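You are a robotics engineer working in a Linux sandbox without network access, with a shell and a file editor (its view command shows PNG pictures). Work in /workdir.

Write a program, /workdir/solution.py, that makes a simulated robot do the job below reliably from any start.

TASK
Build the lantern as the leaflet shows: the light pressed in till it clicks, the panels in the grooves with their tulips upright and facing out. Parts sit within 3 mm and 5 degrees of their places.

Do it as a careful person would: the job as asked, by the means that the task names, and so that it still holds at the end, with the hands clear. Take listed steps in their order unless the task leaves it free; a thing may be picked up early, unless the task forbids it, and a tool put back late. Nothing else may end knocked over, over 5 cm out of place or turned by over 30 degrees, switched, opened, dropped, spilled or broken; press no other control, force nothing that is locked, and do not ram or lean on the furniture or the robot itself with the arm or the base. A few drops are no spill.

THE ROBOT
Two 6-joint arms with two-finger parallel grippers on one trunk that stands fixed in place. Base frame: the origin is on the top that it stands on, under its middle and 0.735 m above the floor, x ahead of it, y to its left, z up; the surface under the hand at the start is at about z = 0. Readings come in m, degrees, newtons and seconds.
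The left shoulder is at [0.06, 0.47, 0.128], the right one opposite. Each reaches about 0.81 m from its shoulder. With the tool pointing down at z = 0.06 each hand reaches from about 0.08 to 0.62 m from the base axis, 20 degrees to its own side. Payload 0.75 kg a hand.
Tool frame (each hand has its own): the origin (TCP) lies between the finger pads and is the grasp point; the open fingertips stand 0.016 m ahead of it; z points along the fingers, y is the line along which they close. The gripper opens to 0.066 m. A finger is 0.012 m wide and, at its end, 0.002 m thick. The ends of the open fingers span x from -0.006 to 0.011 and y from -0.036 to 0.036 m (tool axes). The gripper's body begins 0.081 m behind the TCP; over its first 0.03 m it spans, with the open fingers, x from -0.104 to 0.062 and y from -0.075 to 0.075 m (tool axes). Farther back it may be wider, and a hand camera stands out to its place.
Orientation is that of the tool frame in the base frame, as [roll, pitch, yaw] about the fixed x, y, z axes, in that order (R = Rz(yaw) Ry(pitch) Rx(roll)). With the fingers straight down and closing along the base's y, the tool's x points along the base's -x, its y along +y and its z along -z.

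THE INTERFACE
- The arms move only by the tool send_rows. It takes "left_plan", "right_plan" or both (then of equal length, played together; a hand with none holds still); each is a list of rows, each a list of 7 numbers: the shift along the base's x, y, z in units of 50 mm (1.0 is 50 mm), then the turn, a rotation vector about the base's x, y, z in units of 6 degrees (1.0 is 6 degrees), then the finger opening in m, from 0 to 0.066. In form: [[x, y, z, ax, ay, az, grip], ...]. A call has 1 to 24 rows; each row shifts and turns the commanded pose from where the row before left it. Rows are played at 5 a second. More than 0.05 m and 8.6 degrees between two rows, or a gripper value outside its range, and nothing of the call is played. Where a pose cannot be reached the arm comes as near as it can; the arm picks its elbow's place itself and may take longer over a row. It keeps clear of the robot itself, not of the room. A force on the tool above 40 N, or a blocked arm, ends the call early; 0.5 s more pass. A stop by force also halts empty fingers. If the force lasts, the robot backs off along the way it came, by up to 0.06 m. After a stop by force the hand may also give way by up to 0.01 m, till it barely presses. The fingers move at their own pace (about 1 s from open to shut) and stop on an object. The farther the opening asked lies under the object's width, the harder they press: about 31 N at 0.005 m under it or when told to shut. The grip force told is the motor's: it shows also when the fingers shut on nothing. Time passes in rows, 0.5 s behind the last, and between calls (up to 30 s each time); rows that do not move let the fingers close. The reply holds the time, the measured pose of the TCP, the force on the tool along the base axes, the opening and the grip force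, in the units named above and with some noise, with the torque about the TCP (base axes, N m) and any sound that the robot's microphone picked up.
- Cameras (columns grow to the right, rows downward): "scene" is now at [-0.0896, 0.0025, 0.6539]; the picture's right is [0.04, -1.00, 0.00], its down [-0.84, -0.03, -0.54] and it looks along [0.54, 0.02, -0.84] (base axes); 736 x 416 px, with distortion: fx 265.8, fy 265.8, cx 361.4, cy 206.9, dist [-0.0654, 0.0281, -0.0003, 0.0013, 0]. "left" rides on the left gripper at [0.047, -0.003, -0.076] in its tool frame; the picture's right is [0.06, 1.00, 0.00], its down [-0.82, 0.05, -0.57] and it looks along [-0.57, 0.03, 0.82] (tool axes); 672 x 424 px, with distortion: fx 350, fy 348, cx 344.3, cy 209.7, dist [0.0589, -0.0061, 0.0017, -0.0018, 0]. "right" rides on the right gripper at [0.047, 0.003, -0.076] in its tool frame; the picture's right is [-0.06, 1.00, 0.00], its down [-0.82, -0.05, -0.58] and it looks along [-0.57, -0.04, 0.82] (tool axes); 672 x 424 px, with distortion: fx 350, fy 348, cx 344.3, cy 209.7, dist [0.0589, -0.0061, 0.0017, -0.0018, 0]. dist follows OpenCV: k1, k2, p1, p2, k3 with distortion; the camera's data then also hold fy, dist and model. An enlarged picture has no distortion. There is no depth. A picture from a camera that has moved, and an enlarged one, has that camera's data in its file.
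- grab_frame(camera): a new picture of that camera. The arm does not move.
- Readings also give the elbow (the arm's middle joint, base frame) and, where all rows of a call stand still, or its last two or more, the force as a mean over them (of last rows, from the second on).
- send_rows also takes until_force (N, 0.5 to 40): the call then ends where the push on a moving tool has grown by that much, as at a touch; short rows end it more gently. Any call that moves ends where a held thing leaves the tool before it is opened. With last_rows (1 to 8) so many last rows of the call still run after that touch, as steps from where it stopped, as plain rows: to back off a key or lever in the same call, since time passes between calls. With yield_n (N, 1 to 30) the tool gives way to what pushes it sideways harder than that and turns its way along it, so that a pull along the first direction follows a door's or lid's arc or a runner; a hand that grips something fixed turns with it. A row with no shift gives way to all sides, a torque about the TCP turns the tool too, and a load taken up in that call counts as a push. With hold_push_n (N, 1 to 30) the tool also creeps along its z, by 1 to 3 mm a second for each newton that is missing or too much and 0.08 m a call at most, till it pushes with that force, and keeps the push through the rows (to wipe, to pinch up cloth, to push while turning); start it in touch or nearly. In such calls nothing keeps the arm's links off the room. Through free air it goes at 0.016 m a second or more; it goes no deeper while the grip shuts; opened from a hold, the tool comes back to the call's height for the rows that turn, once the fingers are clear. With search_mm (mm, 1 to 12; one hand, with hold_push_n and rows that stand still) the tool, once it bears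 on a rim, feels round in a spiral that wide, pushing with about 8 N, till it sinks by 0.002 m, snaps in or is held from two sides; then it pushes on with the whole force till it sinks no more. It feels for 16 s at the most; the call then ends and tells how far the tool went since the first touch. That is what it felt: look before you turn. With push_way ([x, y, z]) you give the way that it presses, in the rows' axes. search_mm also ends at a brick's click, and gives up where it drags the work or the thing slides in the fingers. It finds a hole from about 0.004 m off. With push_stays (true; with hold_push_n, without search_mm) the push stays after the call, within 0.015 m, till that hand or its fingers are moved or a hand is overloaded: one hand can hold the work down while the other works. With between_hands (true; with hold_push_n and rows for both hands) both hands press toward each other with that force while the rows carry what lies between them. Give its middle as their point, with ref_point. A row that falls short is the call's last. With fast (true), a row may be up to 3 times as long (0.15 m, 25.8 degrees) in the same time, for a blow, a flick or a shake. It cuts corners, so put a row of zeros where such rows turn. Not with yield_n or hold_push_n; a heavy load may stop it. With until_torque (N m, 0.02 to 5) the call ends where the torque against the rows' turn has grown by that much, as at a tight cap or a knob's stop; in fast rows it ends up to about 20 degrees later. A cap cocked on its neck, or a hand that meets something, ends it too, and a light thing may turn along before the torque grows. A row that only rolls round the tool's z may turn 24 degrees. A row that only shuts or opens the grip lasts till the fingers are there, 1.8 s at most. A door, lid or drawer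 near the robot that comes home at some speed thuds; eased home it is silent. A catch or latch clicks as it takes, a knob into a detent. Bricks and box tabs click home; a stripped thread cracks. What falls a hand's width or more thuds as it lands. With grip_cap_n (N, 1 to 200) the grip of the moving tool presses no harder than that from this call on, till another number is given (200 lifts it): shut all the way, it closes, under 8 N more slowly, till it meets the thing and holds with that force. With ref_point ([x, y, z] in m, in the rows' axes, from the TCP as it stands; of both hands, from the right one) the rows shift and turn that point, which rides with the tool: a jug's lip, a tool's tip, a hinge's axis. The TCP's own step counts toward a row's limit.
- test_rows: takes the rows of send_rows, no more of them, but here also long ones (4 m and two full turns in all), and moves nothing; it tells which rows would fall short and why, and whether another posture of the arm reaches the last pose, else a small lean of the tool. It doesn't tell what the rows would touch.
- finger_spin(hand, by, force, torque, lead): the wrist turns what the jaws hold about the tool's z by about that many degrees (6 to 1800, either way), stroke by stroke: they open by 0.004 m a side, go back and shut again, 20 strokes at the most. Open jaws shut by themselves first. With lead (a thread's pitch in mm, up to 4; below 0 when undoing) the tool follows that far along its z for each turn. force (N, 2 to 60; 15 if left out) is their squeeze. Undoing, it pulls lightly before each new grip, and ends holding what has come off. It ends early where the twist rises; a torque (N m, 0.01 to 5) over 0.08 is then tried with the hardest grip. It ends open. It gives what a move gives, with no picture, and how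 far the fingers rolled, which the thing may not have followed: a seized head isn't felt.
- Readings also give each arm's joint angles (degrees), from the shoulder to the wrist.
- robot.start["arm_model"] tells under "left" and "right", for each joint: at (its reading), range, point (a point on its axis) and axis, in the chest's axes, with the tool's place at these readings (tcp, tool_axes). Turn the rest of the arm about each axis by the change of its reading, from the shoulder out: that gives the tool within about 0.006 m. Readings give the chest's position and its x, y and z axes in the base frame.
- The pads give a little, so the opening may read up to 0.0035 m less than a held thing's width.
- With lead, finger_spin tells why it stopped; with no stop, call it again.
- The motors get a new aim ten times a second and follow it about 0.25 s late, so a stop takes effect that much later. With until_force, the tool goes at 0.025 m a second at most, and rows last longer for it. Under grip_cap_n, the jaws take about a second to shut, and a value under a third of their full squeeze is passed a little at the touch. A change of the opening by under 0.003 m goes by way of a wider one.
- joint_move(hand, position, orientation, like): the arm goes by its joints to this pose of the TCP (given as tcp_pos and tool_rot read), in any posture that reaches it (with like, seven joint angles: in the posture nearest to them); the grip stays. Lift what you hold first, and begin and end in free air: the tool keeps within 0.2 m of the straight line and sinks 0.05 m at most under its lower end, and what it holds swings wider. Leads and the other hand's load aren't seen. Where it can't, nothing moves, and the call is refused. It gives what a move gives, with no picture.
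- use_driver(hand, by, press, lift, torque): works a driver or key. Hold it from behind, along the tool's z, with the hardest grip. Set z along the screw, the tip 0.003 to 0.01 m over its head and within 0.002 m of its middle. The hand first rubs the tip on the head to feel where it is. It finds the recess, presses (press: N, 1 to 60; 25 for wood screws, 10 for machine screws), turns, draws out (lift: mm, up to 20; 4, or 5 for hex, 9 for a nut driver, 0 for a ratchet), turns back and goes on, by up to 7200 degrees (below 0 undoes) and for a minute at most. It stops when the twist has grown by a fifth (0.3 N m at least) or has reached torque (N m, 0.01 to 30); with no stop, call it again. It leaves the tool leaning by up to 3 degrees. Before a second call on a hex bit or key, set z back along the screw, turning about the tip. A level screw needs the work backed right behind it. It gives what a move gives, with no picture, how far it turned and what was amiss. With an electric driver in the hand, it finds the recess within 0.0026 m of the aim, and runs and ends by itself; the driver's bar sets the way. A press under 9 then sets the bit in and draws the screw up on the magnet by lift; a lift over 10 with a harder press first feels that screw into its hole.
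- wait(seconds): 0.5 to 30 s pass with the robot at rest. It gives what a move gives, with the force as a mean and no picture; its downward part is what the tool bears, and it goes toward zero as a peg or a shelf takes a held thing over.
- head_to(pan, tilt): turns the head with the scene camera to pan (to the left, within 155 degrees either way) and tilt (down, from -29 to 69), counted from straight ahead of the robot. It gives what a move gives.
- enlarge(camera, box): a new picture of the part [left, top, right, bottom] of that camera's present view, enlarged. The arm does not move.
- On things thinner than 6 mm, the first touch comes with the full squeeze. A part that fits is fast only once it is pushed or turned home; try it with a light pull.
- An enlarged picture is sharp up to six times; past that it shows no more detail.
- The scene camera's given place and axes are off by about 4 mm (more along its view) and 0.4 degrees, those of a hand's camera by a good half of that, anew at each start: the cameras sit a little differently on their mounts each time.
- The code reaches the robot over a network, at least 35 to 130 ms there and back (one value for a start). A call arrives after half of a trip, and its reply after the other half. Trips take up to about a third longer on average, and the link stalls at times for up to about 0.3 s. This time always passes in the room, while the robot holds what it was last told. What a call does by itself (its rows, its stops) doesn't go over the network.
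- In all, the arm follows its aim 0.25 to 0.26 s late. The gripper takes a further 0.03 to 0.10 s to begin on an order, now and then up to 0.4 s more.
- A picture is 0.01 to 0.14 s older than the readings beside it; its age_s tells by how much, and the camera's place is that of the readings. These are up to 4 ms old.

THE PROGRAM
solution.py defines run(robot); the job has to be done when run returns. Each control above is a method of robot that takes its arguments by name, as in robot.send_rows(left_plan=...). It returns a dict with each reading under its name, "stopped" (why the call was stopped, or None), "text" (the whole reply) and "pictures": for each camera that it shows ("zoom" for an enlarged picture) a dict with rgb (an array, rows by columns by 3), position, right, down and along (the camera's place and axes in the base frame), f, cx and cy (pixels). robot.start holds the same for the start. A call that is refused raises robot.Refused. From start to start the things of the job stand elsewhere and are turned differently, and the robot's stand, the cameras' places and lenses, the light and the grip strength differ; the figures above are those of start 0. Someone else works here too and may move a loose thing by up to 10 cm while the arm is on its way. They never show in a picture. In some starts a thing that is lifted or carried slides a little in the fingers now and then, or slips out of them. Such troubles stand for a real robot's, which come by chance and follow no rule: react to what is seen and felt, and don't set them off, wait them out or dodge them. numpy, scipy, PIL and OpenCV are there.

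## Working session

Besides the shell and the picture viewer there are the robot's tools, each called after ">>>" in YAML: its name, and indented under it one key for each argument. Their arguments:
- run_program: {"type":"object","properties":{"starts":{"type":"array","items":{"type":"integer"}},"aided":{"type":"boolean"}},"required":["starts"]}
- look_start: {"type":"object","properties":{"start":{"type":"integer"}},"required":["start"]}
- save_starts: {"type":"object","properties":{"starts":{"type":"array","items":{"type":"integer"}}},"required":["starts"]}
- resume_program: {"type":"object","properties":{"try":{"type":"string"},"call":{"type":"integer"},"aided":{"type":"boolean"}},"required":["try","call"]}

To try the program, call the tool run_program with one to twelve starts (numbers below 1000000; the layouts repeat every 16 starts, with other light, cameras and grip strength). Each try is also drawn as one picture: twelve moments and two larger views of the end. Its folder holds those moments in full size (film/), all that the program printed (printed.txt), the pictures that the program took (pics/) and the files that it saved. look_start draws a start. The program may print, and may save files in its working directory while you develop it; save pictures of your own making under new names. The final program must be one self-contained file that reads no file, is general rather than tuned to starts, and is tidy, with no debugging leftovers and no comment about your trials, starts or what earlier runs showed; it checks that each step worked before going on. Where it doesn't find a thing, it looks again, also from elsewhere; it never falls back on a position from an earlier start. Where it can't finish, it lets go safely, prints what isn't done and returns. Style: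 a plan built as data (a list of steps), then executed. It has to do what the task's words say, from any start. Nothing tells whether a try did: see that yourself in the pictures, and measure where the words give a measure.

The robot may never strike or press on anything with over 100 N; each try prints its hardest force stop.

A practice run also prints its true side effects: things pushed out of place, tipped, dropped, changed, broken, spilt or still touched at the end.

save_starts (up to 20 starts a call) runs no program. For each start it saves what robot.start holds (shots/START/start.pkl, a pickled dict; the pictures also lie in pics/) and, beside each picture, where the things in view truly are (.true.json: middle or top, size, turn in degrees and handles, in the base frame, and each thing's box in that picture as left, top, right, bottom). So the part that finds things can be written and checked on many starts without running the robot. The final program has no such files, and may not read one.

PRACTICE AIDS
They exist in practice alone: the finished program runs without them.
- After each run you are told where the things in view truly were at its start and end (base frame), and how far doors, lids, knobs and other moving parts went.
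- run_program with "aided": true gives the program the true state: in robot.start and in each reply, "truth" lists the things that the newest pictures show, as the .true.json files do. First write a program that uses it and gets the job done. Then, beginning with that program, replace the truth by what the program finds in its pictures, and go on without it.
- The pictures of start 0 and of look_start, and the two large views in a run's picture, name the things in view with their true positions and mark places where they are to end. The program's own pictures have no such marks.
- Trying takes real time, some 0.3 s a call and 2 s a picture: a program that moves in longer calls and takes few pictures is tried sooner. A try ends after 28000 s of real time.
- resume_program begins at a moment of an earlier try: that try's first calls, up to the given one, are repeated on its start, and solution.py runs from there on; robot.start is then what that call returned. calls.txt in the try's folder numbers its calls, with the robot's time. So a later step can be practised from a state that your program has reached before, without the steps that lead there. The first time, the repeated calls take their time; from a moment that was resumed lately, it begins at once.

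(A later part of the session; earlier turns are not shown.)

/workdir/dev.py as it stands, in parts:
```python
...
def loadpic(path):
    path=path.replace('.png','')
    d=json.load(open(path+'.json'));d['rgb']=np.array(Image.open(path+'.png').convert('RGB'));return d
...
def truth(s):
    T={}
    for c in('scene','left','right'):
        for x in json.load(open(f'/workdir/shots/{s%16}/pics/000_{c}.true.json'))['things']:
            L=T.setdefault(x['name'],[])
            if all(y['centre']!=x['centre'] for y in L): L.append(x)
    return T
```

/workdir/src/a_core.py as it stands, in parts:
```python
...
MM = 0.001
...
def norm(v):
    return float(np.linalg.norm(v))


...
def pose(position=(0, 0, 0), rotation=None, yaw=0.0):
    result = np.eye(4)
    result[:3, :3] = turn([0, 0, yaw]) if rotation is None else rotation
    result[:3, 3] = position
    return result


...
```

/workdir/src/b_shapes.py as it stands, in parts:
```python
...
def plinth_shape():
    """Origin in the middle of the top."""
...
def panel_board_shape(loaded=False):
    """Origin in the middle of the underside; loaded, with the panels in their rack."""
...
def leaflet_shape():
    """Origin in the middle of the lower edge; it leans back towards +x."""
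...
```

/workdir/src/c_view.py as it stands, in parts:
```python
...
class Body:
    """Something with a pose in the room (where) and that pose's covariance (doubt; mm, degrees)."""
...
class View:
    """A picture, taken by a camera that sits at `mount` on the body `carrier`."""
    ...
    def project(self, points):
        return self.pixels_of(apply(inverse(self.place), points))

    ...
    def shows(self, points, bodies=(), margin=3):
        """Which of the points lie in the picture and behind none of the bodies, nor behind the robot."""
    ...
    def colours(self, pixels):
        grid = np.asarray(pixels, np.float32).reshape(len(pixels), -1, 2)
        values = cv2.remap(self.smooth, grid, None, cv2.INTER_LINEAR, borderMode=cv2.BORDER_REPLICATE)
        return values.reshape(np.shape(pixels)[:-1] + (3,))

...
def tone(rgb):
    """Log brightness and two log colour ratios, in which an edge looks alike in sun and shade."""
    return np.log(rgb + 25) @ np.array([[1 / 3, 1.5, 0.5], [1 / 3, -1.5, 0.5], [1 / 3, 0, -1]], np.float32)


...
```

```bash
cd /workdir && cat src/c_view.py
```

```text
# ---------------------------------------------------------------- pictures
class Body:
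    """Something with a pose in the room (where) and that pose's covariance (doubt; mm, degrees)."""

    def __init__(self, name, shape=None, where=None, doubt=None):
        self.name, self.shape, self.where = name, shape, where
        self.doubt = doubt_of(0) if doubt is None else doubt


class View:
    """A picture, taken by a camera that sits at `mount` on the body `carrier`."""
    BINS = 12

    def __init__(self, picture, carrier=None, mount=None, blockers=()):
        self.rgb = np.ascontiguousarray(picture["rgb"])
        self.size = np.array(self.rgb.shape[1::-1])
        axes = np.column_stack([picture[key] for key in ("right", "down", "along")])
        self.told = pose(picture["position"], Rotation.from_matrix(axes).as_matrix())
        self.carrier = carrier or Body("camera", where=self.told)
        self.mount = np.eye(4) if mount is None else mount
        self.blockers = list(blockers)
        self.focal = np.array([picture["f"], picture.get("fy", picture["f"])], float)
        self.centre = np.array([picture["cx"], picture["cy"]], float)
        self.dist = np.array(picture.get("dist", np.zeros(5)), float)
        self.smooth = cv2.GaussianBlur(self.rgb.astype(np.float32), (0, 0), 0.8)
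        self._edges = {}

    @property
    def place(self):
        """The camera's pose: x to the picture's right, y down, z along the view."""
        return self.carrier.where @ self.mount

    def pixels_of(self, local):
        depth = np.maximum(local[..., 2], 1e-3)
        x, y = np.clip(local[..., 0] / depth, -2.5, 2.5), np.clip(local[..., 1] / depth, -2.5, 2.5)
        if self.dist.any():
            k1, k2, p1, p2, k3 = self.dist.tolist()
            r = x * x + y * y
            scale = 1 + r * (k1 + r * (k2 + r * k3)) + 2 * (p1 * y + p2 * x)
            x, y = x * scale + p2 * r, y * scale + p1 * r
        return np.stack([x, y], -1) * self.focal + self.centre

    def project(self, points):
        return self.pixels_of(apply(inverse(self.place), points))

    def on_level(self, pixels, z):
        """Where the rays of these pixels meet the level z."""
        flat = ((np.asarray(pixels, float) - self.centre) / self.focal).reshape(-1, 1, 2)
        flat = cv2.undistortPoints(flat, np.eye(3), self.dist).reshape(-1, 2)
        ways = np.c_[flat, np.ones(len(flat))] @ self.place[:3, :3].T
        return self.place[:3, 3] + ways * (z - self.place[2, 3]) / np.minimum(ways[:, 2:], -1e-3)

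    def shows(self, points, bodies=(), margin=3):
        """Which of the points lie in the picture and behind none of the bodies, nor behind the robot."""
        local = apply(inverse(self.place), points)
        pixels = self.pixels_of(local)
        keep = (local[:, 2] > 0.01) & ((pixels >= margin) & (pixels < self.size - 1 - margin)).all(1)
        for body in (*bodies, *self.blockers):
            keep[keep] = ~hidden(points[keep], self.place[:3, 3], body)
        return keep

    def colours(self, pixels):
        grid = np.asarray(pixels, np.float32).reshape(len(pixels), -1, 2)
        values = cv2.remap(self.smooth, grid, None, cv2.INTER_LINEAR, borderMode=cv2.BORDER_REPLICATE)
        return values.reshape(np.shape(pixels)[:-1] + (3,))

    def edge_maps(self, slack):
        """For each direction of an edge's normal, how clearly such an edge lies within slack pixels (0 to 1)."""
        if not self._edges:
            gx = cv2.Sobel(tone(self.smooth), cv2.CV_32F, 1, 0, scale=0.125)
            gy = cv2.Sobel(tone(self.smooth), cv2.CV_32F, 0, 1, scale=0.125)
            xx, xy, yy = (cv2.GaussianBlur(product.sum(2), (0, 0), 0.8) for product in (gx * gx, gx * gy, gy * gy))
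            strength, angle = np.sqrt(np.hypot(xx - yy, 2 * xy)), 0.5 * np.arctan2(2 * xy, xx - yy)
            clear = strength ** 2 / (strength ** 2 + max(0.018, 3 * float(np.median(strength))) ** 2)
            clear *= np.clip(2 * (1.1 - cv2.blur(strength, (9, 9)) / (strength + 1e-4)), 0, 1)
            offs = [np.square(wrap(angle - k * np.pi / self.BINS, np.pi) / 0.3) for k in range(self.BINS)]
            self._edges[0] = np.array([clear / (1 + off * off * off) for off in offs], np.float32)
        if slack not in self._edges:
            disc = cv2.getStructuringElement(cv2.MORPH_ELLIPSE, (2 * slack + 1,) * 2)
            self._edges[slack] = np.array([cv2.GaussianBlur(cv2.dilate(layer, disc), (0, 0), 0.4 + 0.5 * slack)
                                           for layer in self._edges[0]])
        return self._edges[slack]


def tone(rgb):
    """Log brightness and two log colour ratios, in which an edge looks alike in sun and shade."""
    return np.log(rgb + 25) @ np.array([[1 / 3, 1.5, 0.5], [1 / 3, -1.5, 0.5], [1 / 3, 0, -1]], np.float32)


def hidden(points, eye, body):
    """Which of the points the body hides from the eye."""
    if not len(body.shape.solids) or not len(points):
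        return np.zeros(len(points), bool)
    back = inverse(body.where)
    start = apply(back, points)[:, None]
    way = apply(back, eye) - start
    way[np.abs(way) < 1e-9] = 1e-9
    a, b = (body.shape.solids[:, 0] + 5e-5 - start) / way, (body.shape.solids[:, 1] - 5e-5 - start) / way
    enter, leave = np.minimum(a, b).max(2), np.maximum(a, b).min(2)
    return ((enter < leave) & (leave > 0) & (leave < 1)).any(1)


# ---------------------------------------------------------------- matching shapes to pictures
class Trace:
    """The points on a body's edges that a view should show."""

    def __init__(self, view, body, scenery=(), spacing=6.0, margin=3):
        eye = view.place[:3, 3]
        middle = apply(body.where, body.shape.corners().mean(0)) if len(body.shape.solids) else body.where[:3, 3]
        points, ways, numbers = body.shape.edge_points(apply(inverse(body.where), eye),
                                                       spacing * norm(middle - eye) / view.focal[0])
        world = apply(body.where, points)
        sight = unit(world - eye)
        keep = np.linalg.norm(np.cross(sight, ways @ body.where[:3, :3].T), axis=1) > 0.1
        if not body.shape.see_through:
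            keep &= ~hidden(world, eye, body)
        keep[keep] = view.shows((world - 2 * MM * sight)[keep], [other for other in scenery if other is not body], margin)
        self.view, self.body = view, body
        self.points, self.ways, self.numbers = points[keep], ways[keep], numbers[keep]

    def __len__(self):
        return len(self.points)

    def pixels(self, shift=0.0):
        return self.view.project(apply(self.body.where, self.points) + shift)

    def normals(self):
        along = unit(self.pixels(1e-4 * self.ways @ self.body.where[:3, :3].T) - self.pixels())
        return np.c_[-along[:, 1], along[:, 0]]

    def sweep(self, reach, slack):
        """The match for every shift in the picture of up to reach pixels."""
        maps = self.view.edge_maps(slack)
        size = 2 * reach + 1
        total = np.zeros((size, size), np.float32)
        for (u, v), k in zip(np.round(self.pixels()).astype(int) - reach, direction_bins(self.normals())):
            left, top = max(0, -u), max(0, -v)
            right, bottom = min(size, self.view.size[0] - u), min(size, self.view.size[1] - v)
            if left < right and top < bottom:
                total[top:bottom, left:right] += maps[k, v + top:v + bottom, u + left:u + right]
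        return total / max(len(self), 20)

    def feel(self, reach):
        """Looks across the edge at each point for edges in the picture, up to reach pixels away."""
        self.origin, self.normal = self.pixels(), self.normals()
        along = np.c_[self.normal[:, 1], -self.normal[:, 0]]
        offsets = np.arange(-reach - 2, reach + 3, dtype=float)
        base = self.origin[:, None] + self.normal[:, None] * offsets[None, :, None]
        profile = sum(self.view.colours(base + side * along[:, None]) for side in (-2.2, -0.7, 0.7, 2.2)) / 4
        slope = np.linalg.norm(profile[:, 2:] - profile[:, :-2], axis=2)
        contrast = np.linalg.norm(tone(profile[:, 3:-1]) - tone(profile[:, 1:-3]), axis=2) / 2
        before, here, after = slope[:, :-2], slope[:, 1:-1], slope[:, 2:]
        peak = (here > before) & (here >= after)
        self.offsets = offsets[2:-2] + np.where(peak, 0.5 * (after - before) / (2 * here - before - after + 1e-9), 0)
        self.clear = np.where(peak, contrast ** 2 / (contrast ** 2 + 0.02 ** 2), 0)
        self.gain = np.column_stack([((self.pixels(shift) - self.origin) * self.normal).sum(1) / 0.01
                                     for shift in 0.01 * MM * np.eye(3)])

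    def slopes(self, about):
        """How far each point moves across its edge (pixels) for a step of the body about the given point."""
        lever = (apply(self.body.where, self.points) - about) / MM
        return np.c_[self.gain, np.cross(lever, self.gain) * np.radians(1)]

    def residuals(self, sigma):
        """For each point: how far the likeliest edge lies from it (pixels), and how much that counts."""
        off = self.offsets - ((self.pixels() - self.origin) * self.normal).sum(1)[:, None]
        likely = self.clear * np.exp(-0.5 * (off / sigma) ** 2)
        best = np.arange(len(off)), likely.argmax(1)
        return off[best], likely[best]


def direction_bins(normals):
    return np.round(np.arctan2(normals[..., 1], normals[..., 0]) / np.pi * View.BINS).astype(int) % View.BINS


def search(mover, views, bodies, scenery=(), count=2500):
    """Moves a body, or a camera's carrier, within its doubt to where the bodies' edges match the views best."""
    traces = [Trace(view, body, scenery, spacing=9.0) for view in views for body in bodies]
    thinning = sum(map(len, traces)) // 260 + 1
    about, groups = mover.where[:3, 3], []
    for view in views:
        own = [trace for trace in traces if trace.view is view and len(trace)]
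        if own:
            points = np.vstack([apply(trace.body.where, trace.points) for trace in own])[::thinning]
            ways = np.vstack([trace.ways @ trace.body.where[:3, :3].T for trace in own])[::thinning]
            groups.append((view, (np.vstack([points, points + MM * ways]) - about).astype(np.float32)))
    if not groups:
        return 0.0

    def match(steps, slack):
        total, blur = 0.0, 0.0
        for view, points in groups:
            turns, shifts = Rotation.from_rotvec(steps[:, 3:], degrees=True).as_matrix(), steps[:, None, :3] * MM
            turns, shifts = (turns, -shifts @ turns) if view.carrier is mover else (turns.transpose(0, 2, 1), shifts)
            axes = view.place[:3, :3]
            local = points @ (turns @ axes).astype(np.float32) + ((shifts + about - view.place[:3, 3]) @ axes).astype(np.float32)
            pixels, ahead = np.split(view.pixels_of(local), 2, axis=1)
            bins = (direction_bins(ahead - pixels) + View.BINS // 2) % View.BINS
            inside = np.clip(pixels, 0, view.size - 1)
            u, v = np.round(inside).astype(int).transpose(2, 0, 1)
            total = total + np.where((inside == pixels).all(2), view.edge_maps(slack)[bins, v, u], 0.15).sum(1)
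            blur = max(blur, float(np.median(pixels[:200].std(0))))
        return total / sum(len(points) // 2 for _, points in groups), blur

    random, root = np.random.default_rng(0), np.linalg.cholesky(mover.doubt).T
    steps = random.normal(size=(count, 6)) @ root * 1.2
    blur = match(steps[:200], 0)[1]
    slack = int(np.clip(blur / 5, 1, 5))
    steps = steps[:int(np.clip(blur * 150, 300, count))]
    while True:
        scores = match(steps, slack)[0]
        order = np.argsort(0.002 * (np.linalg.solve(root.T, steps.T) ** 2).sum(0) - scores)
        if slack == 1 and len(steps) == 600:
            break
        best = steps[order[:24]]
        steps = np.vstack([best, np.repeat(best, 24, 0) + random.normal(size=(576, 6)) @ root * min(0.5, slack / blur)])
        slack = max(1, slack * 2 // 3)
    mover.where = nudged(mover.where, steps[order[0]])
    return float(scores[order[0]])


class Fit:
    """Fits bodies and cameras to the views together; each is held to its prior pose by its doubt."""

    def __init__(self, views, bodies, scenery=(), priors=None, sigmas=(3.0, 1.8, 1.2, 0.9)):
        self.movers = list(dict.fromkeys([view.carrier for view in views] + list(bodies)))
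        self.slot = {mover: slice(6 * k, 6 * k + 6) for k, mover in enumerate(self.movers)}
        self.priors = {mover: (priors or {}).get(mover, mover.where) for mover in self.movers}
        for count, sigma in enumerate(sigmas):
            if count % 2 == 0:
                traces = [Trace(view, body, scenery) for view in views for body in bodies]
                self.traces = [trace for trace in traces if len(trace) > 2]
            for trace in self.traces:
                trace.feel(int(2.5 * sigma) + 1)
            for _ in range(3):
                self._improve(sigma)
        self.matches = [(trace, trace.residuals(1.5)[1]) for trace in self.traces]

    def _improve(self, sigma):
        size = 6 * len(self.movers)
        information, push = np.zeros((size, size)), np.zeros(size)
        for mover, slot in self.slot.items():
            information[slot, slot] = np.linalg.inv(mover.doubt)
            push[slot] = information[slot, slot] @ gap(mover.where, self.priors[mover])
        for trace in self.traces:
            body, carrier = trace.body, trace.view.carrier
            off, weight = trace.residuals(sigma)
            weight = weight / sigma ** 2 / np.sqrt(np.bincount(trace.numbers)[trace.numbers])
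            slope = np.c_[trace.slopes(body.where[:3, 3]), -trace.slopes(carrier.where[:3, 3])]
            both = np.r_[self.slot[body], self.slot[carrier]]
            information[np.ix_(both, both)] += slope.T @ (slope * weight[:, None])
            push[both] += slope.T @ (off * weight)
        self.covariance = np.linalg.inv(information)
        step = self.covariance @ push
        for mover, slot in self.slot.items():
            mover.where = nudged(mover.where, step[slot])

    def _matches(self, movers):
        return np.concatenate([[]] + [match for trace, match in self.matches
                                      if all(mover in (trace.body, trace.view.carrier) for mover in movers)])

    def count(self, *movers):
        """How many edge points of this body, or in this carrier's views, or both, were looked for."""
        return len(self._matches(movers))

    def score(self, *movers):
        """How well those points matched, from 0 to 1."""
        return float(self._matches(movers).sum() / max(self.count(*movers), 15))

    def doubt(self, mover):
        return self.covariance[self.slot[mover], self.slot[mover]]


def candidates(view, shape, z, yaws, scenery=(), allowed=None, most=5, reach=60):
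    """The likeliest poses, anywhere in the view, of a shape that stands upright with its origin at the level z."""
    found, body = [], Body("candidate", shape)
    centres = np.array(list(itertools.product(*[np.linspace(reach, side - reach, int(np.ceil(side / 2 / reach)))
                                                for side in view.size])))
    for centre, spot in zip(centres, view.on_level(centres, z)):
        if allowed and not allowed(spot, reach * norm(spot - view.place[:3, 3]) / view.focal[0]):
            continue
        for yaw in yaws:
            body.where = pose(spot, yaw=yaw)
            scores = Trace(view, body, scenery, spacing=10.0, margin=-reach).sweep(reach, 2)
            shift = np.array(np.unravel_index(scores.argmax(), scores.shape)[::-1]) - reach
            found.append((scores.max(), pose(view.on_level([centre + shift], z)[0], yaw=yaw)))
    kept = []
    for _, where in sorted(found, key=lambda item: -item[0]):
        fresh = all(norm(where[:3, 3] - other[:3, 3]) > 0.015 for other in kept)
        if fresh and len(kept) < most and (not allowed or allowed(where[:3, 3], 0.0)):
            kept.append(where)
    return kept
```

```bash
cd /workdir && cat src/d_chain.py src/e_arm.py src/f_rig.py
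```

```text
# ---------------------------------------------------------------- the arms
class Chain:
    """The kinematics of one arm, in its six moving joints (degrees); with all at zero it points straight up."""

    def __init__(self, model, chest):
        self.moving = [k for k, (low, high) in enumerate(model["range"]) if high > low]
        self.range = np.array(model["range"])[self.moving]
        self.points = np.array(model["point"])[self.moving] + chest
        self.axes = unit(np.array(model["axis"])[self.moving])
        self.tool = pose(np.array(model["tcp"]) + chest, np.array(model["tool_axes"]).T)
        tool, points, axes = self.links(-np.array(model["at"])[self.moving])[:3]
        points[2:, :2] = points[2:, 0].mean(), points[0, 1]
        self.points, self.axes, self.tool = points, np.round(axes), pose([*points[2, :2], tool[2, 3]])
        self.shoulder = points[1]
        self.upper, self.fore, self.hand = points[2] - points[1], points[4, 2] - points[2, 2], tool[2, 3] - points[4, 2]

    def links(self, joints):
        """The tool's pose, a point and the direction of each joint's axis, and each link's rotation."""
        moved, points, axes, rotations = np.eye(4), [], [], []
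        for point, axis, angle in zip(self.points, self.axes, joints):
            points.append(moved[:3, :3] @ point + moved[:3, 3])
            axes.append(moved[:3, :3] @ axis)
            rotation = turn(axis * angle)
            moved = moved @ pose(point - rotation @ point, rotation)
            rotations.append(moved[:3, :3])
        return moved @ self.tool, np.array(points), np.array(axes), rotations

    def forward(self, joints):
        return self.links(joints)[0]

    def jacobian(self, joints):
        """The tool's pose, and its step (mm, degrees) for a degree of each joint."""
        tool, points, axes, _ = self.links(joints)
        return tool, np.vstack([np.cross(axes, tool[:3, 3] - points).T * np.radians(1) / MM, axes.T])

    def postures(self, target, margin=3.0):
        """The elbow-up postures that put the tool at the target, each joint `margin` inside its range."""
        x, y, z = target[:3, 3] - self.hand * target[:3, 2] - self.shoulder
        upper, reach = norm(self.upper), np.hypot(x, y)
        cosine = (reach ** 2 + z ** 2 - upper ** 2 - self.fore ** 2) / (2 * upper * self.fore)
        if abs(cosine) >= 1:
            return []
        bend, lean, side = np.arccos(cosine), np.arctan2(self.upper[0], self.upper[2]), self.axes[0, 2]
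        lift = np.arctan2(reach, z) - np.arctan2(self.fore * np.sin(bend), upper + self.fore * cosine) - lean
        swing, lift, elbow = np.degrees([np.arctan2(y, x), lift, bend + lean])
        wrist = (turn([0, 0, swing]) @ turn([0, lift + elbow, 0])).T @ target[:3, :3]
        roll, pitch, spin = np.degrees([np.arctan2(wrist[1, 2], wrist[0, 2]), np.arccos(np.clip(wrist[2, 2], -1, 1)),
                                        np.arctan2(wrist[2, 1], -wrist[2, 0])])
        found = [np.array([side * swing, lift, elbow, side * wrap(roll + flip), sign * pitch, side * wrap(spin + flip)])
                 for flip, sign in ((0, 1), (180, -1))]
        return [q for q in found if (q > self.range[:, 0] + margin).all() and (q < self.range[:, 1] - margin).all()]

    def nearest(self, target, near, margin=0.5):
        """The posture for the target that is nearest to the given one, or None."""
        return min(self.postures(target, margin), key=lambda q: np.abs(q - near).sum(), default=None)


def hand_pose(position, heading=0.0, tilt=0.0, roll=0.0):
    """A tool pose whose fingers point down, tilted towards the heading, and close across it (roll 0 or 180)."""
    return pose(position, turn([0, 0, heading]) @ turn([0, 180 - tilt, 0]) @ turn([0, 0, roll]))


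class Trouble(Exception):
    """A step did not work."""


class Calibration:
    """Learns from camera fixes how far the tool truly lies from its reading, as a smooth function of the joints."""

    def __init__(self, chain):
        self.chain, self.joints, self.features, self.errors, self.noises = chain, [], [], [], []
        self.weights = self.inverse = None

    def _features(self, joints):
        """What one standard deviation of each joint offset, sag and mounting error does to the tool."""
        tool, slope = self.chain.jacobian(joints)
        lever = (tool[:3, 3] - self.chain.shoulder) / MM
        lean = np.vstack([np.cross(np.eye(3), lever).T * np.radians(1), np.eye(3)])
        hand, fore, upper = np.hypot(*tool[:2, 2]), *np.sin(np.radians([joints[1] + joints[2], joints[1] + 11]))
        sag = np.column_stack([slope[:, 1] * (upper + 0.6 * fore), slope[:, 2] * fore,
                               slope[:, 3] * slope[2, 3] / 3.5, slope[:, 4] * slope[2, 4] / 3.5, slope[:, 2] * hand])
        own = np.kron(np.diag([1.0, 0.4]), tool[:3, :3])
        return np.hstack([slope * [1.5, 1.5, 2.0, 2.5, 2.5, 3.0], 0.5 * sag, 3.0 * np.eye(6)[:, :3], 0.4 * lean, own])

    def _covariance(self, joints, features):
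        near = np.exp(-0.5 * (((np.array(self.joints) - joints) / [25, 25, 30, 40, 40, 90]) ** 2).sum(1))
        return np.hstack([features @ other.T + share * doubt_of(1.0, tilt=0.3)
                          for other, share in zip(self.features, near)])

    def add(self, joints, error, noise):
        self.joints.append(joints)
        self.features.append(self._features(joints))
        self.errors.append(error)
        self.noises.append(noise + doubt_of(0.4, tilt=0.15))
        total = np.vstack([self._covariance(*known) for known in zip(self.joints, self.features)])
        for k, block in enumerate(self.noises):
            total[6 * k:6 * k + 6, 6 * k:6 * k + 6] += block
        self.inverse = np.linalg.inv(total)
        self.weights = self.inverse @ np.concatenate(self.errors)

    def error(self, joints):
        return self._covariance(joints, self._features(joints)) @ self.weights if self.joints else np.zeros(6)

    def doubt(self, joints):
        features = self._features(joints)
        doubt = features @ features.T + doubt_of(1.2, tilt=0.36)
        if self.joints:
            shared = self._covariance(joints, features)
            doubt -= shared @ self.inverse @ shared.T
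        return doubt


class Arm:
    """One arm: its readings, where its tool truly is, and how it is moved."""
    OPEN = 0.066
    SLACK = np.array([0.22, 0.55, 0.18, 0.12, 0.14, 0.25])  # how far a joint trails its aim for friction, degrees

    def __init__(self, rig, side):
        start = rig.robot.start
        self.rig, self.side = rig, side
        self.chain = Chain(start["arm_model"][side], np.array(start["chest position"]))
        self.calibration = Calibration(self.chain)
        self.read(start)
        self.aim, self.grip = self.joints, self.OPEN
        self.told_mount = self.mount = inverse(self.chain.forward(self.joints)) @ View(start["pictures"][side]).told
        self.load, self.hold = None, None

    def read(self, reply):
        """Takes in a reply; the joint angles are sharpened with the finer readings of the tool and the elbow."""
        value = {name: np.array(reply[f"{self.side}_{name}"], float)
                 for name in ("joint angles", "tcp_pos", "tool_rot", "elbow", "force", "opening")}
        joints = value["joint angles"][self.chain.moving]
        tool, slope = self.chain.jacobian(joints)
        _, points, axes, _ = self.chain.links(joints)
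        elbow = np.cross(axes, points[2] - points).T * np.radians(1) / MM * [1, 1, 0, 0, 0, 0]
        told = pose(value["tcp_pos"], Rotation.from_euler("xyz", value["tool_rot"], degrees=True).as_matrix())
        weights = np.repeat([10, 20, 4, 20, 20], 3)
        misses = np.r_[gap(tool, told), (value["elbow"] - points[2]) / MM, np.zeros(6)]
        self.joints = joints + np.linalg.lstsq(np.vstack([slope, elbow, np.eye(6)]) * weights[:, None],
                                               misses * weights, rcond=None)[0]
        self.force, self.opening = value["force"], float(value["opening"])

    def tool_at(self, joints):
        return nudged(self.chain.forward(joints), self.calibration.error(joints))

    @property
    def tool(self):
        return self.tool_at(self.joints)

    def joints_for(self, target, near=None):
        """The joint readings at which the tool truly is at the target, or None."""
        joints = self.joints if near is None else near
        for _ in range(3):
            joints = self.chain.nearest(nudged(target, -self.calibration.error(joints)), joints)
            if joints is None:
                return None
        return joints

    def line(self, joints, target, step=0.015):
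        """The postures along the straight way from a posture to the target, or None where the arm can't follow."""
        start = self.tool_at(joints)
        way = gap(start, target)
        count = int(max(norm(way[:3]) * MM / step, norm(way[3:]) / 5)) + 1
        path = [joints]
        for k in range(count):
            path.append(self.joints_for(nudged(start, way * (k + 1) / count), path[-1]))
            if path[-1] is None or np.abs(path[-1] - path[-2]).max() > 25:
                return None
        return path[1:]

    def bodies(self, joints=None):
        """The hand and the links, as things that hide or are in the way."""
        joints = self.joints if joints is None else joints
        _, points, _, rotations = self.chain.links(joints)
        tool = self.tool_at(joints)
        bodies = [Body("hand", hand_shape(self.opening), tool)]
        for low, high, where in (((-30, -30, -140), (30, 30, -215), tool),
                                 ((-28, -38, -30), (28, 38, 320), pose(points[2], rotations[2])),
                                 ((-30, -50, 0), (60, 50, 330), pose(points[1], rotations[1])),
                                 ((-55, -65, -128), (55, 65, 30), pose(points[1], rotations[0]))):
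            bodies.append(Body("link", Shape(), where))
            bodies[-1].shape.solid(low, high)
        return bodies

    def play(self, path, grip=None, **options):
        """Leads the aim through the postures, one to a row; returns the last reply."""
        self.grip = self.grip if grip is None else grip
        poses = [self.chain.forward(joints) for joints in [self.aim, *path]]
        rows = []
        for a, b in zip(poses, poses[1:]):
            step = gap(a, b)
            parts = int(max(norm(step[:3]) / 45, norm(step[3:]) / 8)) + 1
            rows += [[*(step / parts / [50, 50, 50, 6, 6, 6]).tolist(), float(self.grip)]] * parts
        for first in range(0, len(rows), 24):
            reply = self.rig.call("send_rows", **{f"{self.side}_plan": rows[first:first + 24]}, **options)
            if reply["stopped"]:
                self.aim = self.joints
                return reply
        self.aim = self.joints if "hold_push_n" in options else path[-1]
        return reply

    def follow(self, path, grip=None):
        """Moves through free air."""
        reply = self.play(path, grip)
        self.aim = self.joints + np.clip(self.aim - self.joints, -1.3 * self.SLACK, 1.3 * self.SLACK)
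        if reply["stopped"]:
            raise Trouble(f"the {self.side} arm was stopped: {reply['stopped']}")

    def path_to(self, target, step=0.015):
        path = self.line(self.joints, target, step)
        if path is None:
            raise Trouble(f"the {self.side} arm can't reach {np.round(target[:3, 3], 3)}")
        return path

    def leading(self, path):
        """The aims that make the joints, which trail for friction, follow the path."""
        aims, lead, last = [], np.clip(self.aim - self.joints, -self.SLACK, self.SLACK), self.joints
        for joints in path:
            lead = np.clip(0.5 * lead + self.SLACK * (joints - last) / 0.06, -self.SLACK, self.SLACK)
            aims.append(joints + lead)
            last = joints
        return aims

    def move(self, target, step=0.015, grip=None):
        """Moves the tool straight to the target through free air, slowing down at the end."""
        path = [self.joints, *self.path_to(target, step)]
        ending = [path[-2] + share * (path[-1] - path[-2]) for share in (0.6, 0.9, 1.0)]
        self.follow(self.leading(path[1:-1] + ending), grip)

    def set_grip(self, opening, **options):
        self.play([self.aim] * 2, opening, **options)


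# ---------------------------------------------------------------- the robot in its room
def distance(points, body):
    """How far each point lies outside the body."""
    local = apply(inverse(body.where), points)[:, None]
    beyond = np.maximum(body.shape.solids[:, 0] - local, local - body.shape.solids[:, 1])
    return (np.linalg.norm(np.maximum(beyond, 0), axis=2) + np.minimum(beyond.max(2), 0)).min(1)


class Rig:
    """Both arms, the cameras, and the things as far as they are known."""

    def __init__(self, robot):
        self.robot, self.things, self.heard = robot, [], ""
        self.arms = [Arm(self, "left"), Arm(self, "right")]
        self.lenses = {name: View(picture) for name, picture in robot.start["pictures"].items()}
        self.head = Body("scene camera", where=self.lenses["scene"].told, doubt=doubt_of(5, 7, 0.45))
        mast = Shape()
        mast.solid((-90, -45, 0), (60, 45, 60))
        mast.solid((-150, -30, 0), (35, 30, 500))
        self.fixtures = [Body("mast", mast, pose())]

    def call(self, control, **arguments):
        reply = getattr(self.robot, control)(**arguments)
        self.heard += " ".join(line for line in reply["text"].lower().splitlines() if "sound" in line or "heard" in line)
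        for arm in self.arms:
            arm.read(reply)
            if arm.load:
                arm.load.where = arm.tool @ arm.hold
        return reply

    def other(self, arm):
        return self.arms[1 - self.arms.index(arm)]

    # pictures
    def turn_head(self, pan, tilt):
        error = inverse(self.lenses["scene"].told) @ self.head.where
        self.call("head_to", pan=pan, tilt=tilt)
        self.call("wait", seconds=0.5)
        self.lenses["scene"] = View(self.robot.grab_frame(camera="scene")["pictures"]["scene"])
        self.head.where = self.lenses["scene"].told @ error

    def _picture(self, camera, place, points):
        """A picture that is enlarged to show the points, or the whole one."""
        lens = self.lenses[camera]
        if points is not None:
            pixels = np.clip(lens.pixels_of(apply(inverse(place), points)), 0, lens.size)
            half = lens.size / 2 * max(1 / 6, (np.ptp(pixels, axis=0) / lens.size).max())
            if half[0] < 0.42 * lens.size[0]:
                middle = np.clip((pixels.min(0) + pixels.max(0)) / 2, half, lens.size - half)
                box = np.r_[middle - half, middle + half].round().astype(int).tolist()
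                return self.robot.enlarge(camera=camera, box=box)["pictures"]["zoom"]
        return self.robot.grab_frame(camera=camera)["pictures"][camera]

    def scene_view(self, points):
        return View(self._picture("scene", self.head.where, points), self.head,
                    blockers=[body for arm in self.arms for body in arm.bodies()])

    def hand_view(self, arm, points=None, carrier=None):
        """A view from the arm's camera; the carrier is its hand, shared by views from one standpoint."""
        if carrier is None:
            carrier = Body(arm.side, hand_shape(arm.opening), arm.tool, arm.calibration.doubt(arm.joints))
        picture = self._picture(arm.side, carrier.where @ arm.mount, points)
        return View(picture, carrier, arm.mount, [carrier, *self.other(arm).bodies()])

    # moving without touching
    def clearance(self, arm, path, opening=None, load=None, spare=(), enough=0.03, alone=False):
        """The least distance, along the postures, from the arm and its load (a shape and its hold) to all else."""
        skin = hand_shape(arm.opening if opening is None else opening).skin()
        if load:
            skin = np.vstack([skin, apply(load[1], load[0].skin())])
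        obstacles = [body for body in self.things + self.fixtures if body not in spare and body is not arm.load]
        obstacles += [] if alone else self.other(arm).bodies()
        spans = [apply(body.where, body.shape.corners()) for body in obstacles]
        error, least = arm.calibration.error(path[len(path) // 2]), enough
        for joints in path:
            told, points = arm.chain.links(joints)[:2]
            tool = nudged(told, error if len(path) < 8 else arm.calibration.error(joints))
            hand = apply(tool, skin)
            links = np.vstack([np.linspace(points[2], points[4], 14), np.linspace(points[4], apply(tool, (0, 0, -0.15)), 3)])
            cloud, radii = np.vstack([hand, links]), np.r_[np.zeros(len(hand)), np.full(len(links), 0.04)]
            from_base = np.linalg.norm(hand[:, :2] - points[0, :2], axis=1) - np.where(hand[:, 2] < 0.045, 0.105, 0.07)
            least = min(least, from_base.min(), (cloud[:, 2] - radii).min() + 0.008)
            low, high = cloud.min(0) - 0.04 - enough, cloud.max(0) + 0.04 + enough
            for body, span in zip(obstacles, spans):
                if (span.max(0) > low).all() and (span.min(0) < high).all():
                    near = ((cloud > span.min(0) - enough - radii[:, None]) & (cloud < span.max(0) + enough + radii[:, None])).all(1)
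                    if near.any():
                        least = min(least, (distance(cloud[near], body) - radii[near]).min())
        return least

    def route(self, arm, goal):
        """Postures that lead the arm to the goal posture clear of everything."""
        load = (arm.load.shape, arm.hold) if arm.load else None
        need = min(0.015, 0.8 * self.clearance(arm, [arm.joints], load=load), 0.8 * self.clearance(arm, [goal], load=load))
        need = min(need, need / 0.8) - 0.001

        def leg(a, b):
            count = int((np.abs(b - a) / [2.5, 3, 3, 5, 5, 7]).max()) + 1
            path = [a + (b - a) * (k + 1) / count for k in range(count)]
            return path if self.clearance(arm, path, load=load, enough=0.016) >= need else None

        def lifted(joints, height):
            tool = arm.chain.forward(joints)
            inward = unit((arm.chain.shoulder - tool[:3, 3]) * [1, 1, 0])
            for pull in (0.0, 0.03, 0.06, 0.1, 0.15, -0.05):
                found = arm.chain.nearest(shifted(tool, UP * max(0.0, height - tool[2, 3]) + pull * inward), joints, 2.0)
                if found is not None and np.abs(found - joints).max() < 70:
                    return found
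            return joints

        random = np.random.default_rng(1)
        plans = [[]] + [vias for height in (0.22, 0.27, 0.32, 0.37) for vias in (
            [lifted(arm.joints, height)], [lifted(goal, height)], [lifted(arm.joints, height), lifted(goal, height)])]
        plans += [[np.clip(lifted(end, 0.3) + random.normal(size=6) * 10, *(arm.chain.range + [4, -4]).T)
                   for end in (arm.joints, goal)] for _ in range(25)]
        for vias in plans:
            path = []
            for a, b in zip([arm.joints, *vias], [*vias, goal]):
                part = leg(a, b)
                if part is None:
                    break
                path += part
            else:
                return path
        raise Trouble(f"the {arm.side} arm has no free way")

    def travel(self, arm, goal, grip=None):
        if np.abs(goal - arm.joints).max() > 1.0 or grip not in (None, arm.grip):
            path = [arm.joints, *self.route(arm, goal)]
            arm.follow(path[1:-1] + [path[-2] + share * (goal - path[-2]) for share in (0.6, 0.9, 1.0)], grip)

    def park(self, arm):
        self.travel(arm, np.array([5.0, -22.0, 85.0, 0.0, 105.0, 0.0]), None if arm.load else Arm.OPEN)


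def around(point, radius, height=None):
    """The corners of a box about a point."""
    height = radius if height is None else height
    return point + np.array(list(itertools.product((-radius, radius), (-radius, radius), (-height, height))))


def extent(body, margin=0.0):
    corners = body.shape.corners()
    return apply(body.where, corners + margin * np.sign(corners - corners.mean(0)))
```

```bash
cd /workdir && cat e1.py t7.py mont.py && ls runs/008_start1 runs/008_start1/pics shots/0 shots/0/pics && cat shots/0/pics/000_scene.true.json | head -c 2500
```

```text
def run(robot):
    rig=Rig(robot)
    for arm in rig.arms:
        arm.move(pose([*arm.tool[:2,3]*[0.95,1]+[0,0.05*np.sign(arm.chain.shoulder[1])],max(arm.tool[2,3],0.26)],arm.tool[:3,:3]),0.03)
        rig.park(arm)
    rig.turn_head(0,55)
    for y in (0.17,-0.35): rig.scene_view(around(np.array([0.35,y,0.03]),0.26,0.03))
from dev import *
for s in map(int,sys.argv[1:]):
    T=truth(s);f=sorted(glob.glob(f'runs/008_start{s}/pics/*zoom.png'));head=Body('h',where=View(loadpic(f[0])).told)
    V=[View(loadpic(x),head) for x in f];W=View(loadpic(sorted(glob.glob(f'runs/008_start{s}/pics/*scene.png'))[-1]),head)
    known=[];out=[]
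    for name,shape,z,yaws,d,vs in (('lantern leaflet',leaflet_shape(),0,range(-12,13,3),doubt_of(8,3,.3,2),[W]),('lantern plinth',plinth_shape(),.028,range(-45,45,5),doubt_of(5,5,.3,3),V),('post board',post_board_shape(True),0,range(-21,22,3),doubt_of(6,5,.3,2),V[:1]),('panel board',panel_board_shape(True),0,range(-21,22,3),doubt_of(6,5,.3,2),V[1:]),('top frame',frame_shape(),.021,range(-45,45,5),doubt_of(5,5,.3,3),V[:1]),('puck light',light_shape(),.006,[0],doubt_of(4,4,8,0),V),('lantern lid',lid_shape(),.014,range(-45,45,6),doubt_of(5,4,5,4),V[1:])):
        t0=time.time();res=[]
        for v in vs:
            for w in candidates(v,shape,z,yaws,known,most=4):
                b=Body(name,shape,w,d);search(b,vs,[b],known);F=Fit(vs,[b],known);res.append((F.score(b),F.count(b),b))
        res.sort(key=lambda r:-r[0]*min(1,r[1]/60));b=res[0][2];known.append(b)
        other=max([r[0]*min(1,r[1]/60) for r in res if norm(r[2].where[:3,3]-b.where[:3,3])>.02] or [0])
        t=T.get(name,[None])[0];e=(apply(b.where,shape.corners().mean(0))-t['centre'])/MM if t else 0
        out.append('%s %.2f/%.2f %s %.0fs'%(name[-6:],res[0][0],other,np.round(e).astype(int),time.time()-t0))
    print(s,' | '.join(out),flush=True)
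import sys
from PIL import Image, ImageDraw
def mont(files,out,cols=2,scale=1.0,crop=None):
    ims=[Image.open(f).convert('RGB') for f in files]
    if crop: ims=[i.crop(crop) for i in ims]
    ims=[i.resize((int(i.width*scale),int(i.height*scale)),Image.LANCZOS) for i in ims]
    w=max(i.width for i in ims);h=max(i.height for i in ims)
    im=Image.new('RGB',(w*cols,h*((len(ims)+cols-1)//cols)))
    for k,i in enumerate(ims):
        ImageDraw.Draw(i).text((3,3),files[k].split('/')[-1],fill=(0,255,255))
        im.paste(i,((k%cols)*w,(k//cols)*h))
    im.save(out)
if __name__=='__main__':
    cols=int(sys.argv[1]);scale=float(sys.argv[2]);a=sys.argv[3:]
    crop=None
    if a[0].startswith('crop='): crop=tuple(map(int,a[0][5:].split(',')));a=a[1:]
    mont(a,'/workdir/pics/m.png',cols,scale,crop)
runs/008_start1:
calls.txt
film
film.png
pics
printed.txt
solution.py

runs/008_start1/pics:
000_left.json
000_left.png
000_right.json
000_right.png
000_scene.json
000_scene.png
009_scene.json
009_scene.png
010_zoom.json
010_zoom.png
011_zoom.json
011_zoom.png

shots/0:
pics
start.pkl

shots/0/pics:
000_left.json
000_left.png
000_left.true.json
000_right.json
000_right.png
000_right.true.json
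000_scene.json
000_scene.png
000_scene.true.json
{"time_s": 0.0, "things": [{"name": "lantern plinth", "centre": [0.316, -0.075, 0.014], "size": [0.14, 0.14, 0.028], "yaw": -90.0, "tilt": 0, "foot_top_z": [0.0, 0.028], "box": [367, 188, 420, 236]}, {"name": "grooved post", "centre": [0.261, 0.301, 0.089], "size": [0.02, 0.02, 0.158], "yaw": 0.0, "tilt": 0, "foot_top_z": [0.01, 0.168], "box": [231, 190, 259, 225]}, {"name": "tulip panel", "centre": [0.264, -0.295, 0.073], "size": [0.098, 0.003, 0.128], "yaw": -90.0, "tilt": 3, "foot_top_z": [0.009, 0.137], "box": [458, 203, 513, 230]}, {"name": "grooved post", "centre": [0.261, 0.237, 0.089], "size": [0.02, 0.02, 0.158], "yaw": 0.0, "tilt": 0, "foot_top_z": [0.01, 0.168], "box": [258, 191, 282, 226]}, {"name": "tulip panel", "centre": [0.334, -0.295, 0.073], "size": [0.098, 0.003, 0.128], "yaw": -90.0, "tilt": 3, "foot_top_z": [0.009, 0.137], "box": [453, 179, 505, 208]}, {"name": "grooved post", "centre": [0.261, 0.173, 0.089], "size": [0.02, 0.02, 0.158], "yaw": -180.0, "tilt": 0, "foot_top_z": [0.01, 0.168], "box": [285, 192, 305, 227]}, {"name": "tulip panel", "centre": [0.404, -0.295, 0.073], "size": [0.098, 0.003, 0.128], "yaw": -90.0, "tilt": 3, "foot_top_z": [0.009, 0.137], "box": [449, 158, 498, 188]}, {"name": "grooved post", "centre": [0.261, 0.109, 0.089], "size": [0.02, 0.02, 0.158], "yaw": -90.0, "tilt": 0, "foot_top_z": [0.01, 0.168], "box": [314, 192, 329, 228]}, {"name": "tulip panel", "centre": [0.474, -0.295, 0.073], "size": [0.098, 0.003, 0.128], "yaw": -90.0, "tilt": 3, "foot_top_z": [0.009, 0.137], "box": [446, 140, 492, 170]}, {"name": "top frame", "centre": [0.411, 0.205, 0.026], "size": [0.14, 0.14, 0.009], "yaw": -90.0, "tilt": 0, "foot_top_z": [0.021, 0.03], "box": [270, 161, 324, 200]}, {"name":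 "lantern lid", "centre": [0.515, -0.477, 0.027], "size": [0.096, 0.096, 0.036], "yaw": -18.0, "tilt": 10, "foot_top_z": [-0.002, 0.055], "box": [499, 151, 532, 176]}, {"name": "puck light", "centre": [0.235, -0.401, 0.023], "size": [0.05, 0.05, 0.028], "yaw": 140.0, "tilt": 0, "foot_top_z": [0.009, 0.037], "box": [506, 229, 528, 250]}, {"name": "post board", "centre": [0.366, 0.205, 0.013], "size": [0.27, 0.29, 0.025], "yaw": -90.0, "tilt": 0, "foot_top_z": [0.0, 0.025], "box": [240, 158, 346, 242]}, {"name": "panel board", "centre": [0.366, -0.355, 0.013], "size": [0.27, 0.29, 0.025], "yaw": -90.0, "tilt": 0, "foot_top_z": [0.0, 0.025], "box": [435, 163, 548, 249]}, {"name": "lantern leaflet", "centre": [0.629, -0.024, 0.133], "size": 
```

View /workdir/start0/pics/000_scene.png

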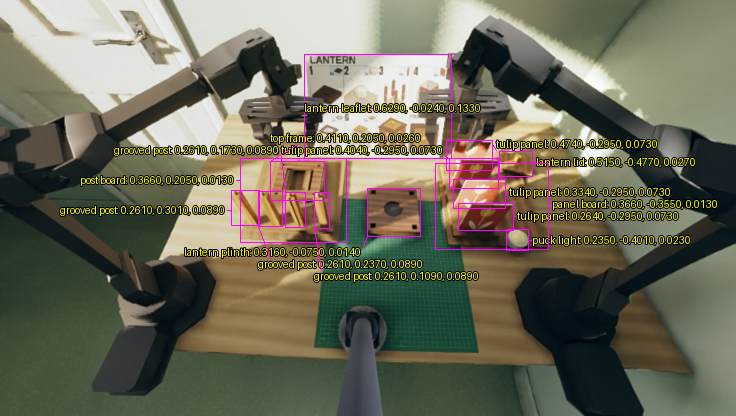

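```bash
cd /workdir && python3 mont.py 3 0.66 $(for s in 1 2 3 4 5 7 8 11 12 13 14 15; do ls runs/008_start$s/pics/*zoom.png | tail -1; done)
```

```text
(no output)
```

View /workdir/pics/m.png

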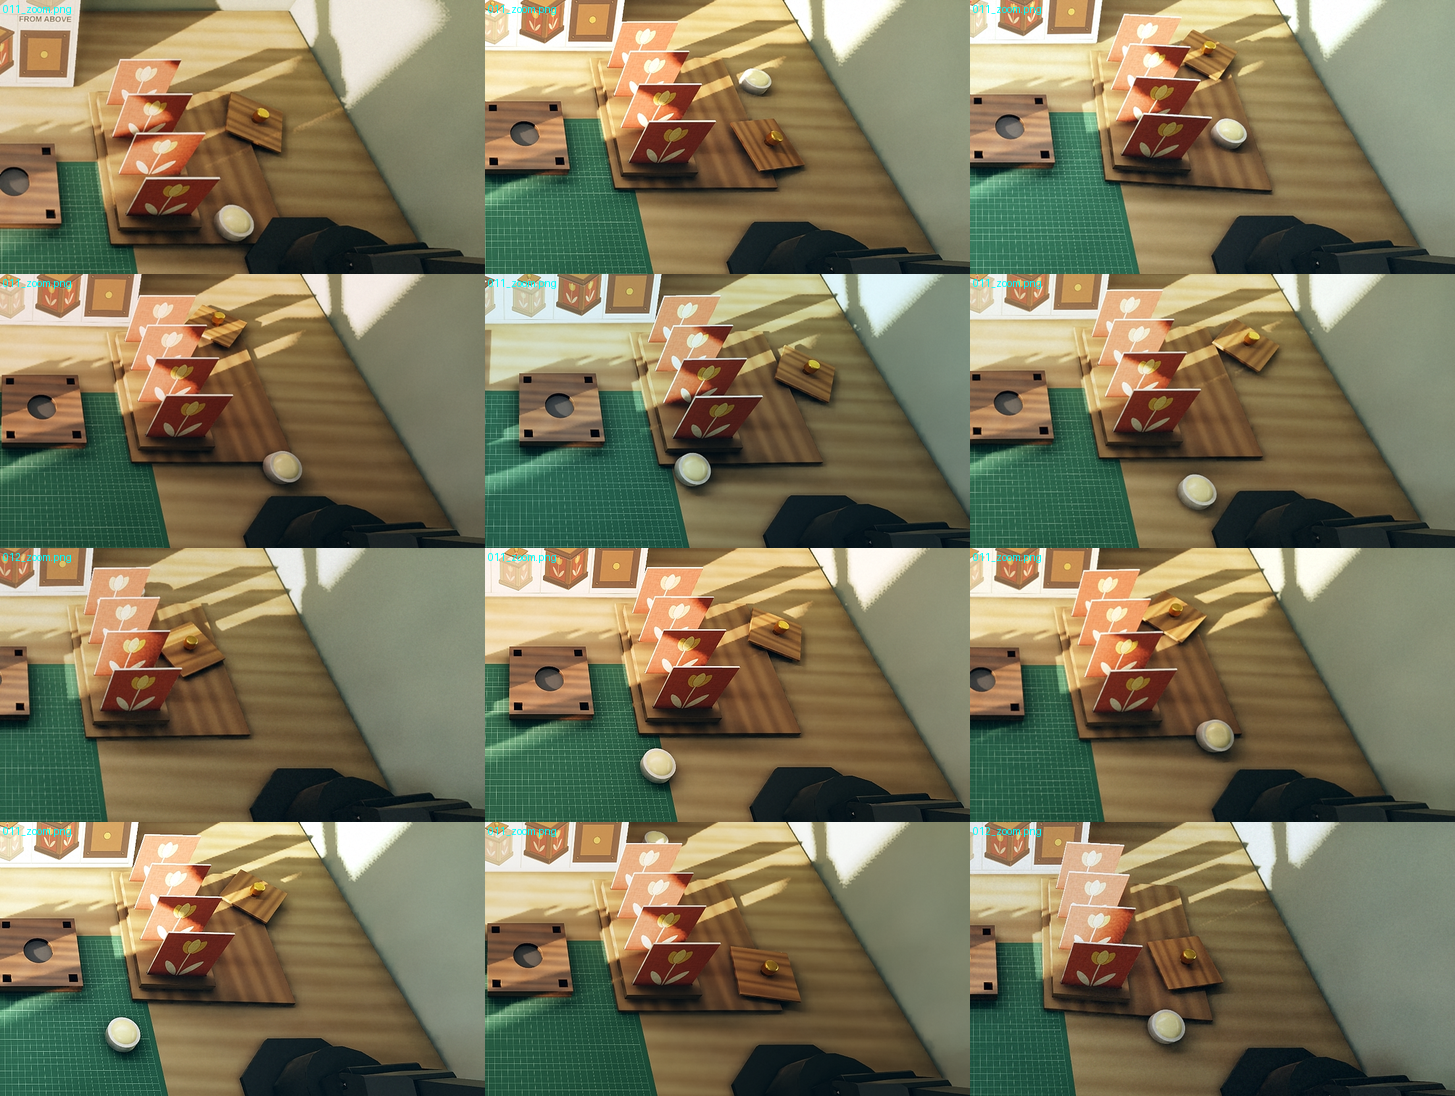

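```bash
cd /workdir && cat >> src/c_view.py <<'EOF'

def paleness(tones):
    return 0.5 * tones[..., 0] - np.hypot(tones[..., 1], tones[..., 2] - 0.05)


def brassiness(tones):
    return tones[..., 2] - np.abs(tones[..., 1] - 0.1)


def spots(view, z, radius, colour, scenery=(), most=4):
    """The places on the level z where a patch of this radius stands out most in the given colour."""
    step = 2.5 * MM
    grid = np.stack(np.meshgrid(np.arange(0.02, 0.8, step), np.arange(-0.78, 0.78, step), [z]), -1)[:, :, 0]
    image = colour(tone(view.colours(view.project(grid))))
    size = radius / step
    inner = cv2.GaussianBlur(image, (0, 0), 0.45 * size)
    rim = [np.roll(inner, np.round(1.9 * size * np.array([np.cos(a), np.sin(a)])).astype(int), (0, 1))
           for a in np.radians(np.arange(0, 360, 30))]
    contrast = inner - np.sort(rim, axis=0)[-6:].mean(0)
    peaks = (contrast == cv2.dilate(contrast, np.ones((int(2 * size) | 1,) * 2))) & (contrast > 0.04)
    places, strengths = grid[peaks], contrast[peaks]
    shown = view.shows(places, scenery, margin=6)
    order = np.argsort(-strengths[shown])[:most]
    return list(zip(places[shown][order], strengths[shown][order]))

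EOF
cat > t8.py <<'EOF'
from dev import *
for s in map(int,sys.argv[1:]):
    T=truth(s);f=sorted(glob.glob(f'runs/008_start{s}/pics/*zoom.png'))
    v=View(loadpic(f[1]))
    pb=T['panel board'][0];pl=T['lantern plinth'][0]['centre'];lf=T['lantern leaflet'][0]['centre']
    known=[Body('pb',panel_board_shape(True),pose([*pb['centre'][:2],0],yaw=pb['yaw']+90)),Body('pl',plinth_shape(),pose([*pl[:2],.028])),Body('lf',leaflet_shape(),pose([pl[0]+.217,lf[1],0]))]
    o=[]
    for name,z,r,col in(('puck light',.024,.025,paleness),('lantern lid',.038,.0105,brassiness)):
        t=T.get(name,[None])[0];t0=time.time()
        o.append(name[-5:]+' '+' '.join('%.2f%s'%(k,'*' if t and norm((p-t['centre'])[:2])<.02 else '') for p,k in spots(v,z,r,col,known,6)))
    print(s,' | '.join(o),'%.2f'%(time.time()-t0))
EOF
python3 t8.py 1 2 3 4 5 7 8 11 12 13 14 15
```

```text
1 light 0.62* 0.21 0.18 0.17 0.17 0.16 | n lid 0.54* 0.29 0.19 0.12 0.12 0.10 0.04
2 light 0.48* 0.27 0.21 0.18 0.17 0.16 | n lid 0.40* 0.23 0.21 0.15 0.14 0.12 0.04
3 light 0.60* 0.16 0.16 0.16 0.13 0.11 | n lid 0.43 0.20 0.20 0.17 0.15 0.13 0.04
4 light 0.45* 0.23 0.21 0.21 0.20 0.20 | n lid 0.43* 0.25 0.19 0.16 0.11 0.11 0.04
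5 light 0.50* 0.20 0.18 0.17 0.16 0.16 | n lid 0.50* 0.27 0.18 0.17 0.15 0.13 0.03
7 light 0.48* 0.22 0.19 0.19 0.18 0.18 | n lid 0.37* 0.22 0.21 0.15 0.15 0.10 0.04
8 light 0.22 0.19 0.19 0.18 0.18 0.16 | n lid 0.32* 0.27 0.18 0.13 0.13 0.09 0.03
11 light 0.60* 0.25 0.22 0.19 0.18 0.17 | n lid 0.46* 0.23 0.20 0.14 0.12 0.11 0.04
12 light 0.41* 0.28 0.24 0.21 0.20 0.18 | n lid 0.35* 0.26 0.14 0.11 0.11 0.11 0.04
13 light 1.02* 0.20 0.18 0.17 0.17 0.16 | n lid 0.48* 0.22 0.22 0.16 0.15 0.15 0.04
14 light 0.23 0.22 0.21 0.21 0.21 0.19* | n lid 0.43* 0.26 0.24 0.21 0.15 0.13 0.03
15 light 0.48* 0.23 0.18 0.15 0.14 0.13 | n lid 0.49* 0.30 0.20 0.12 0.10 0.09 0.03
```

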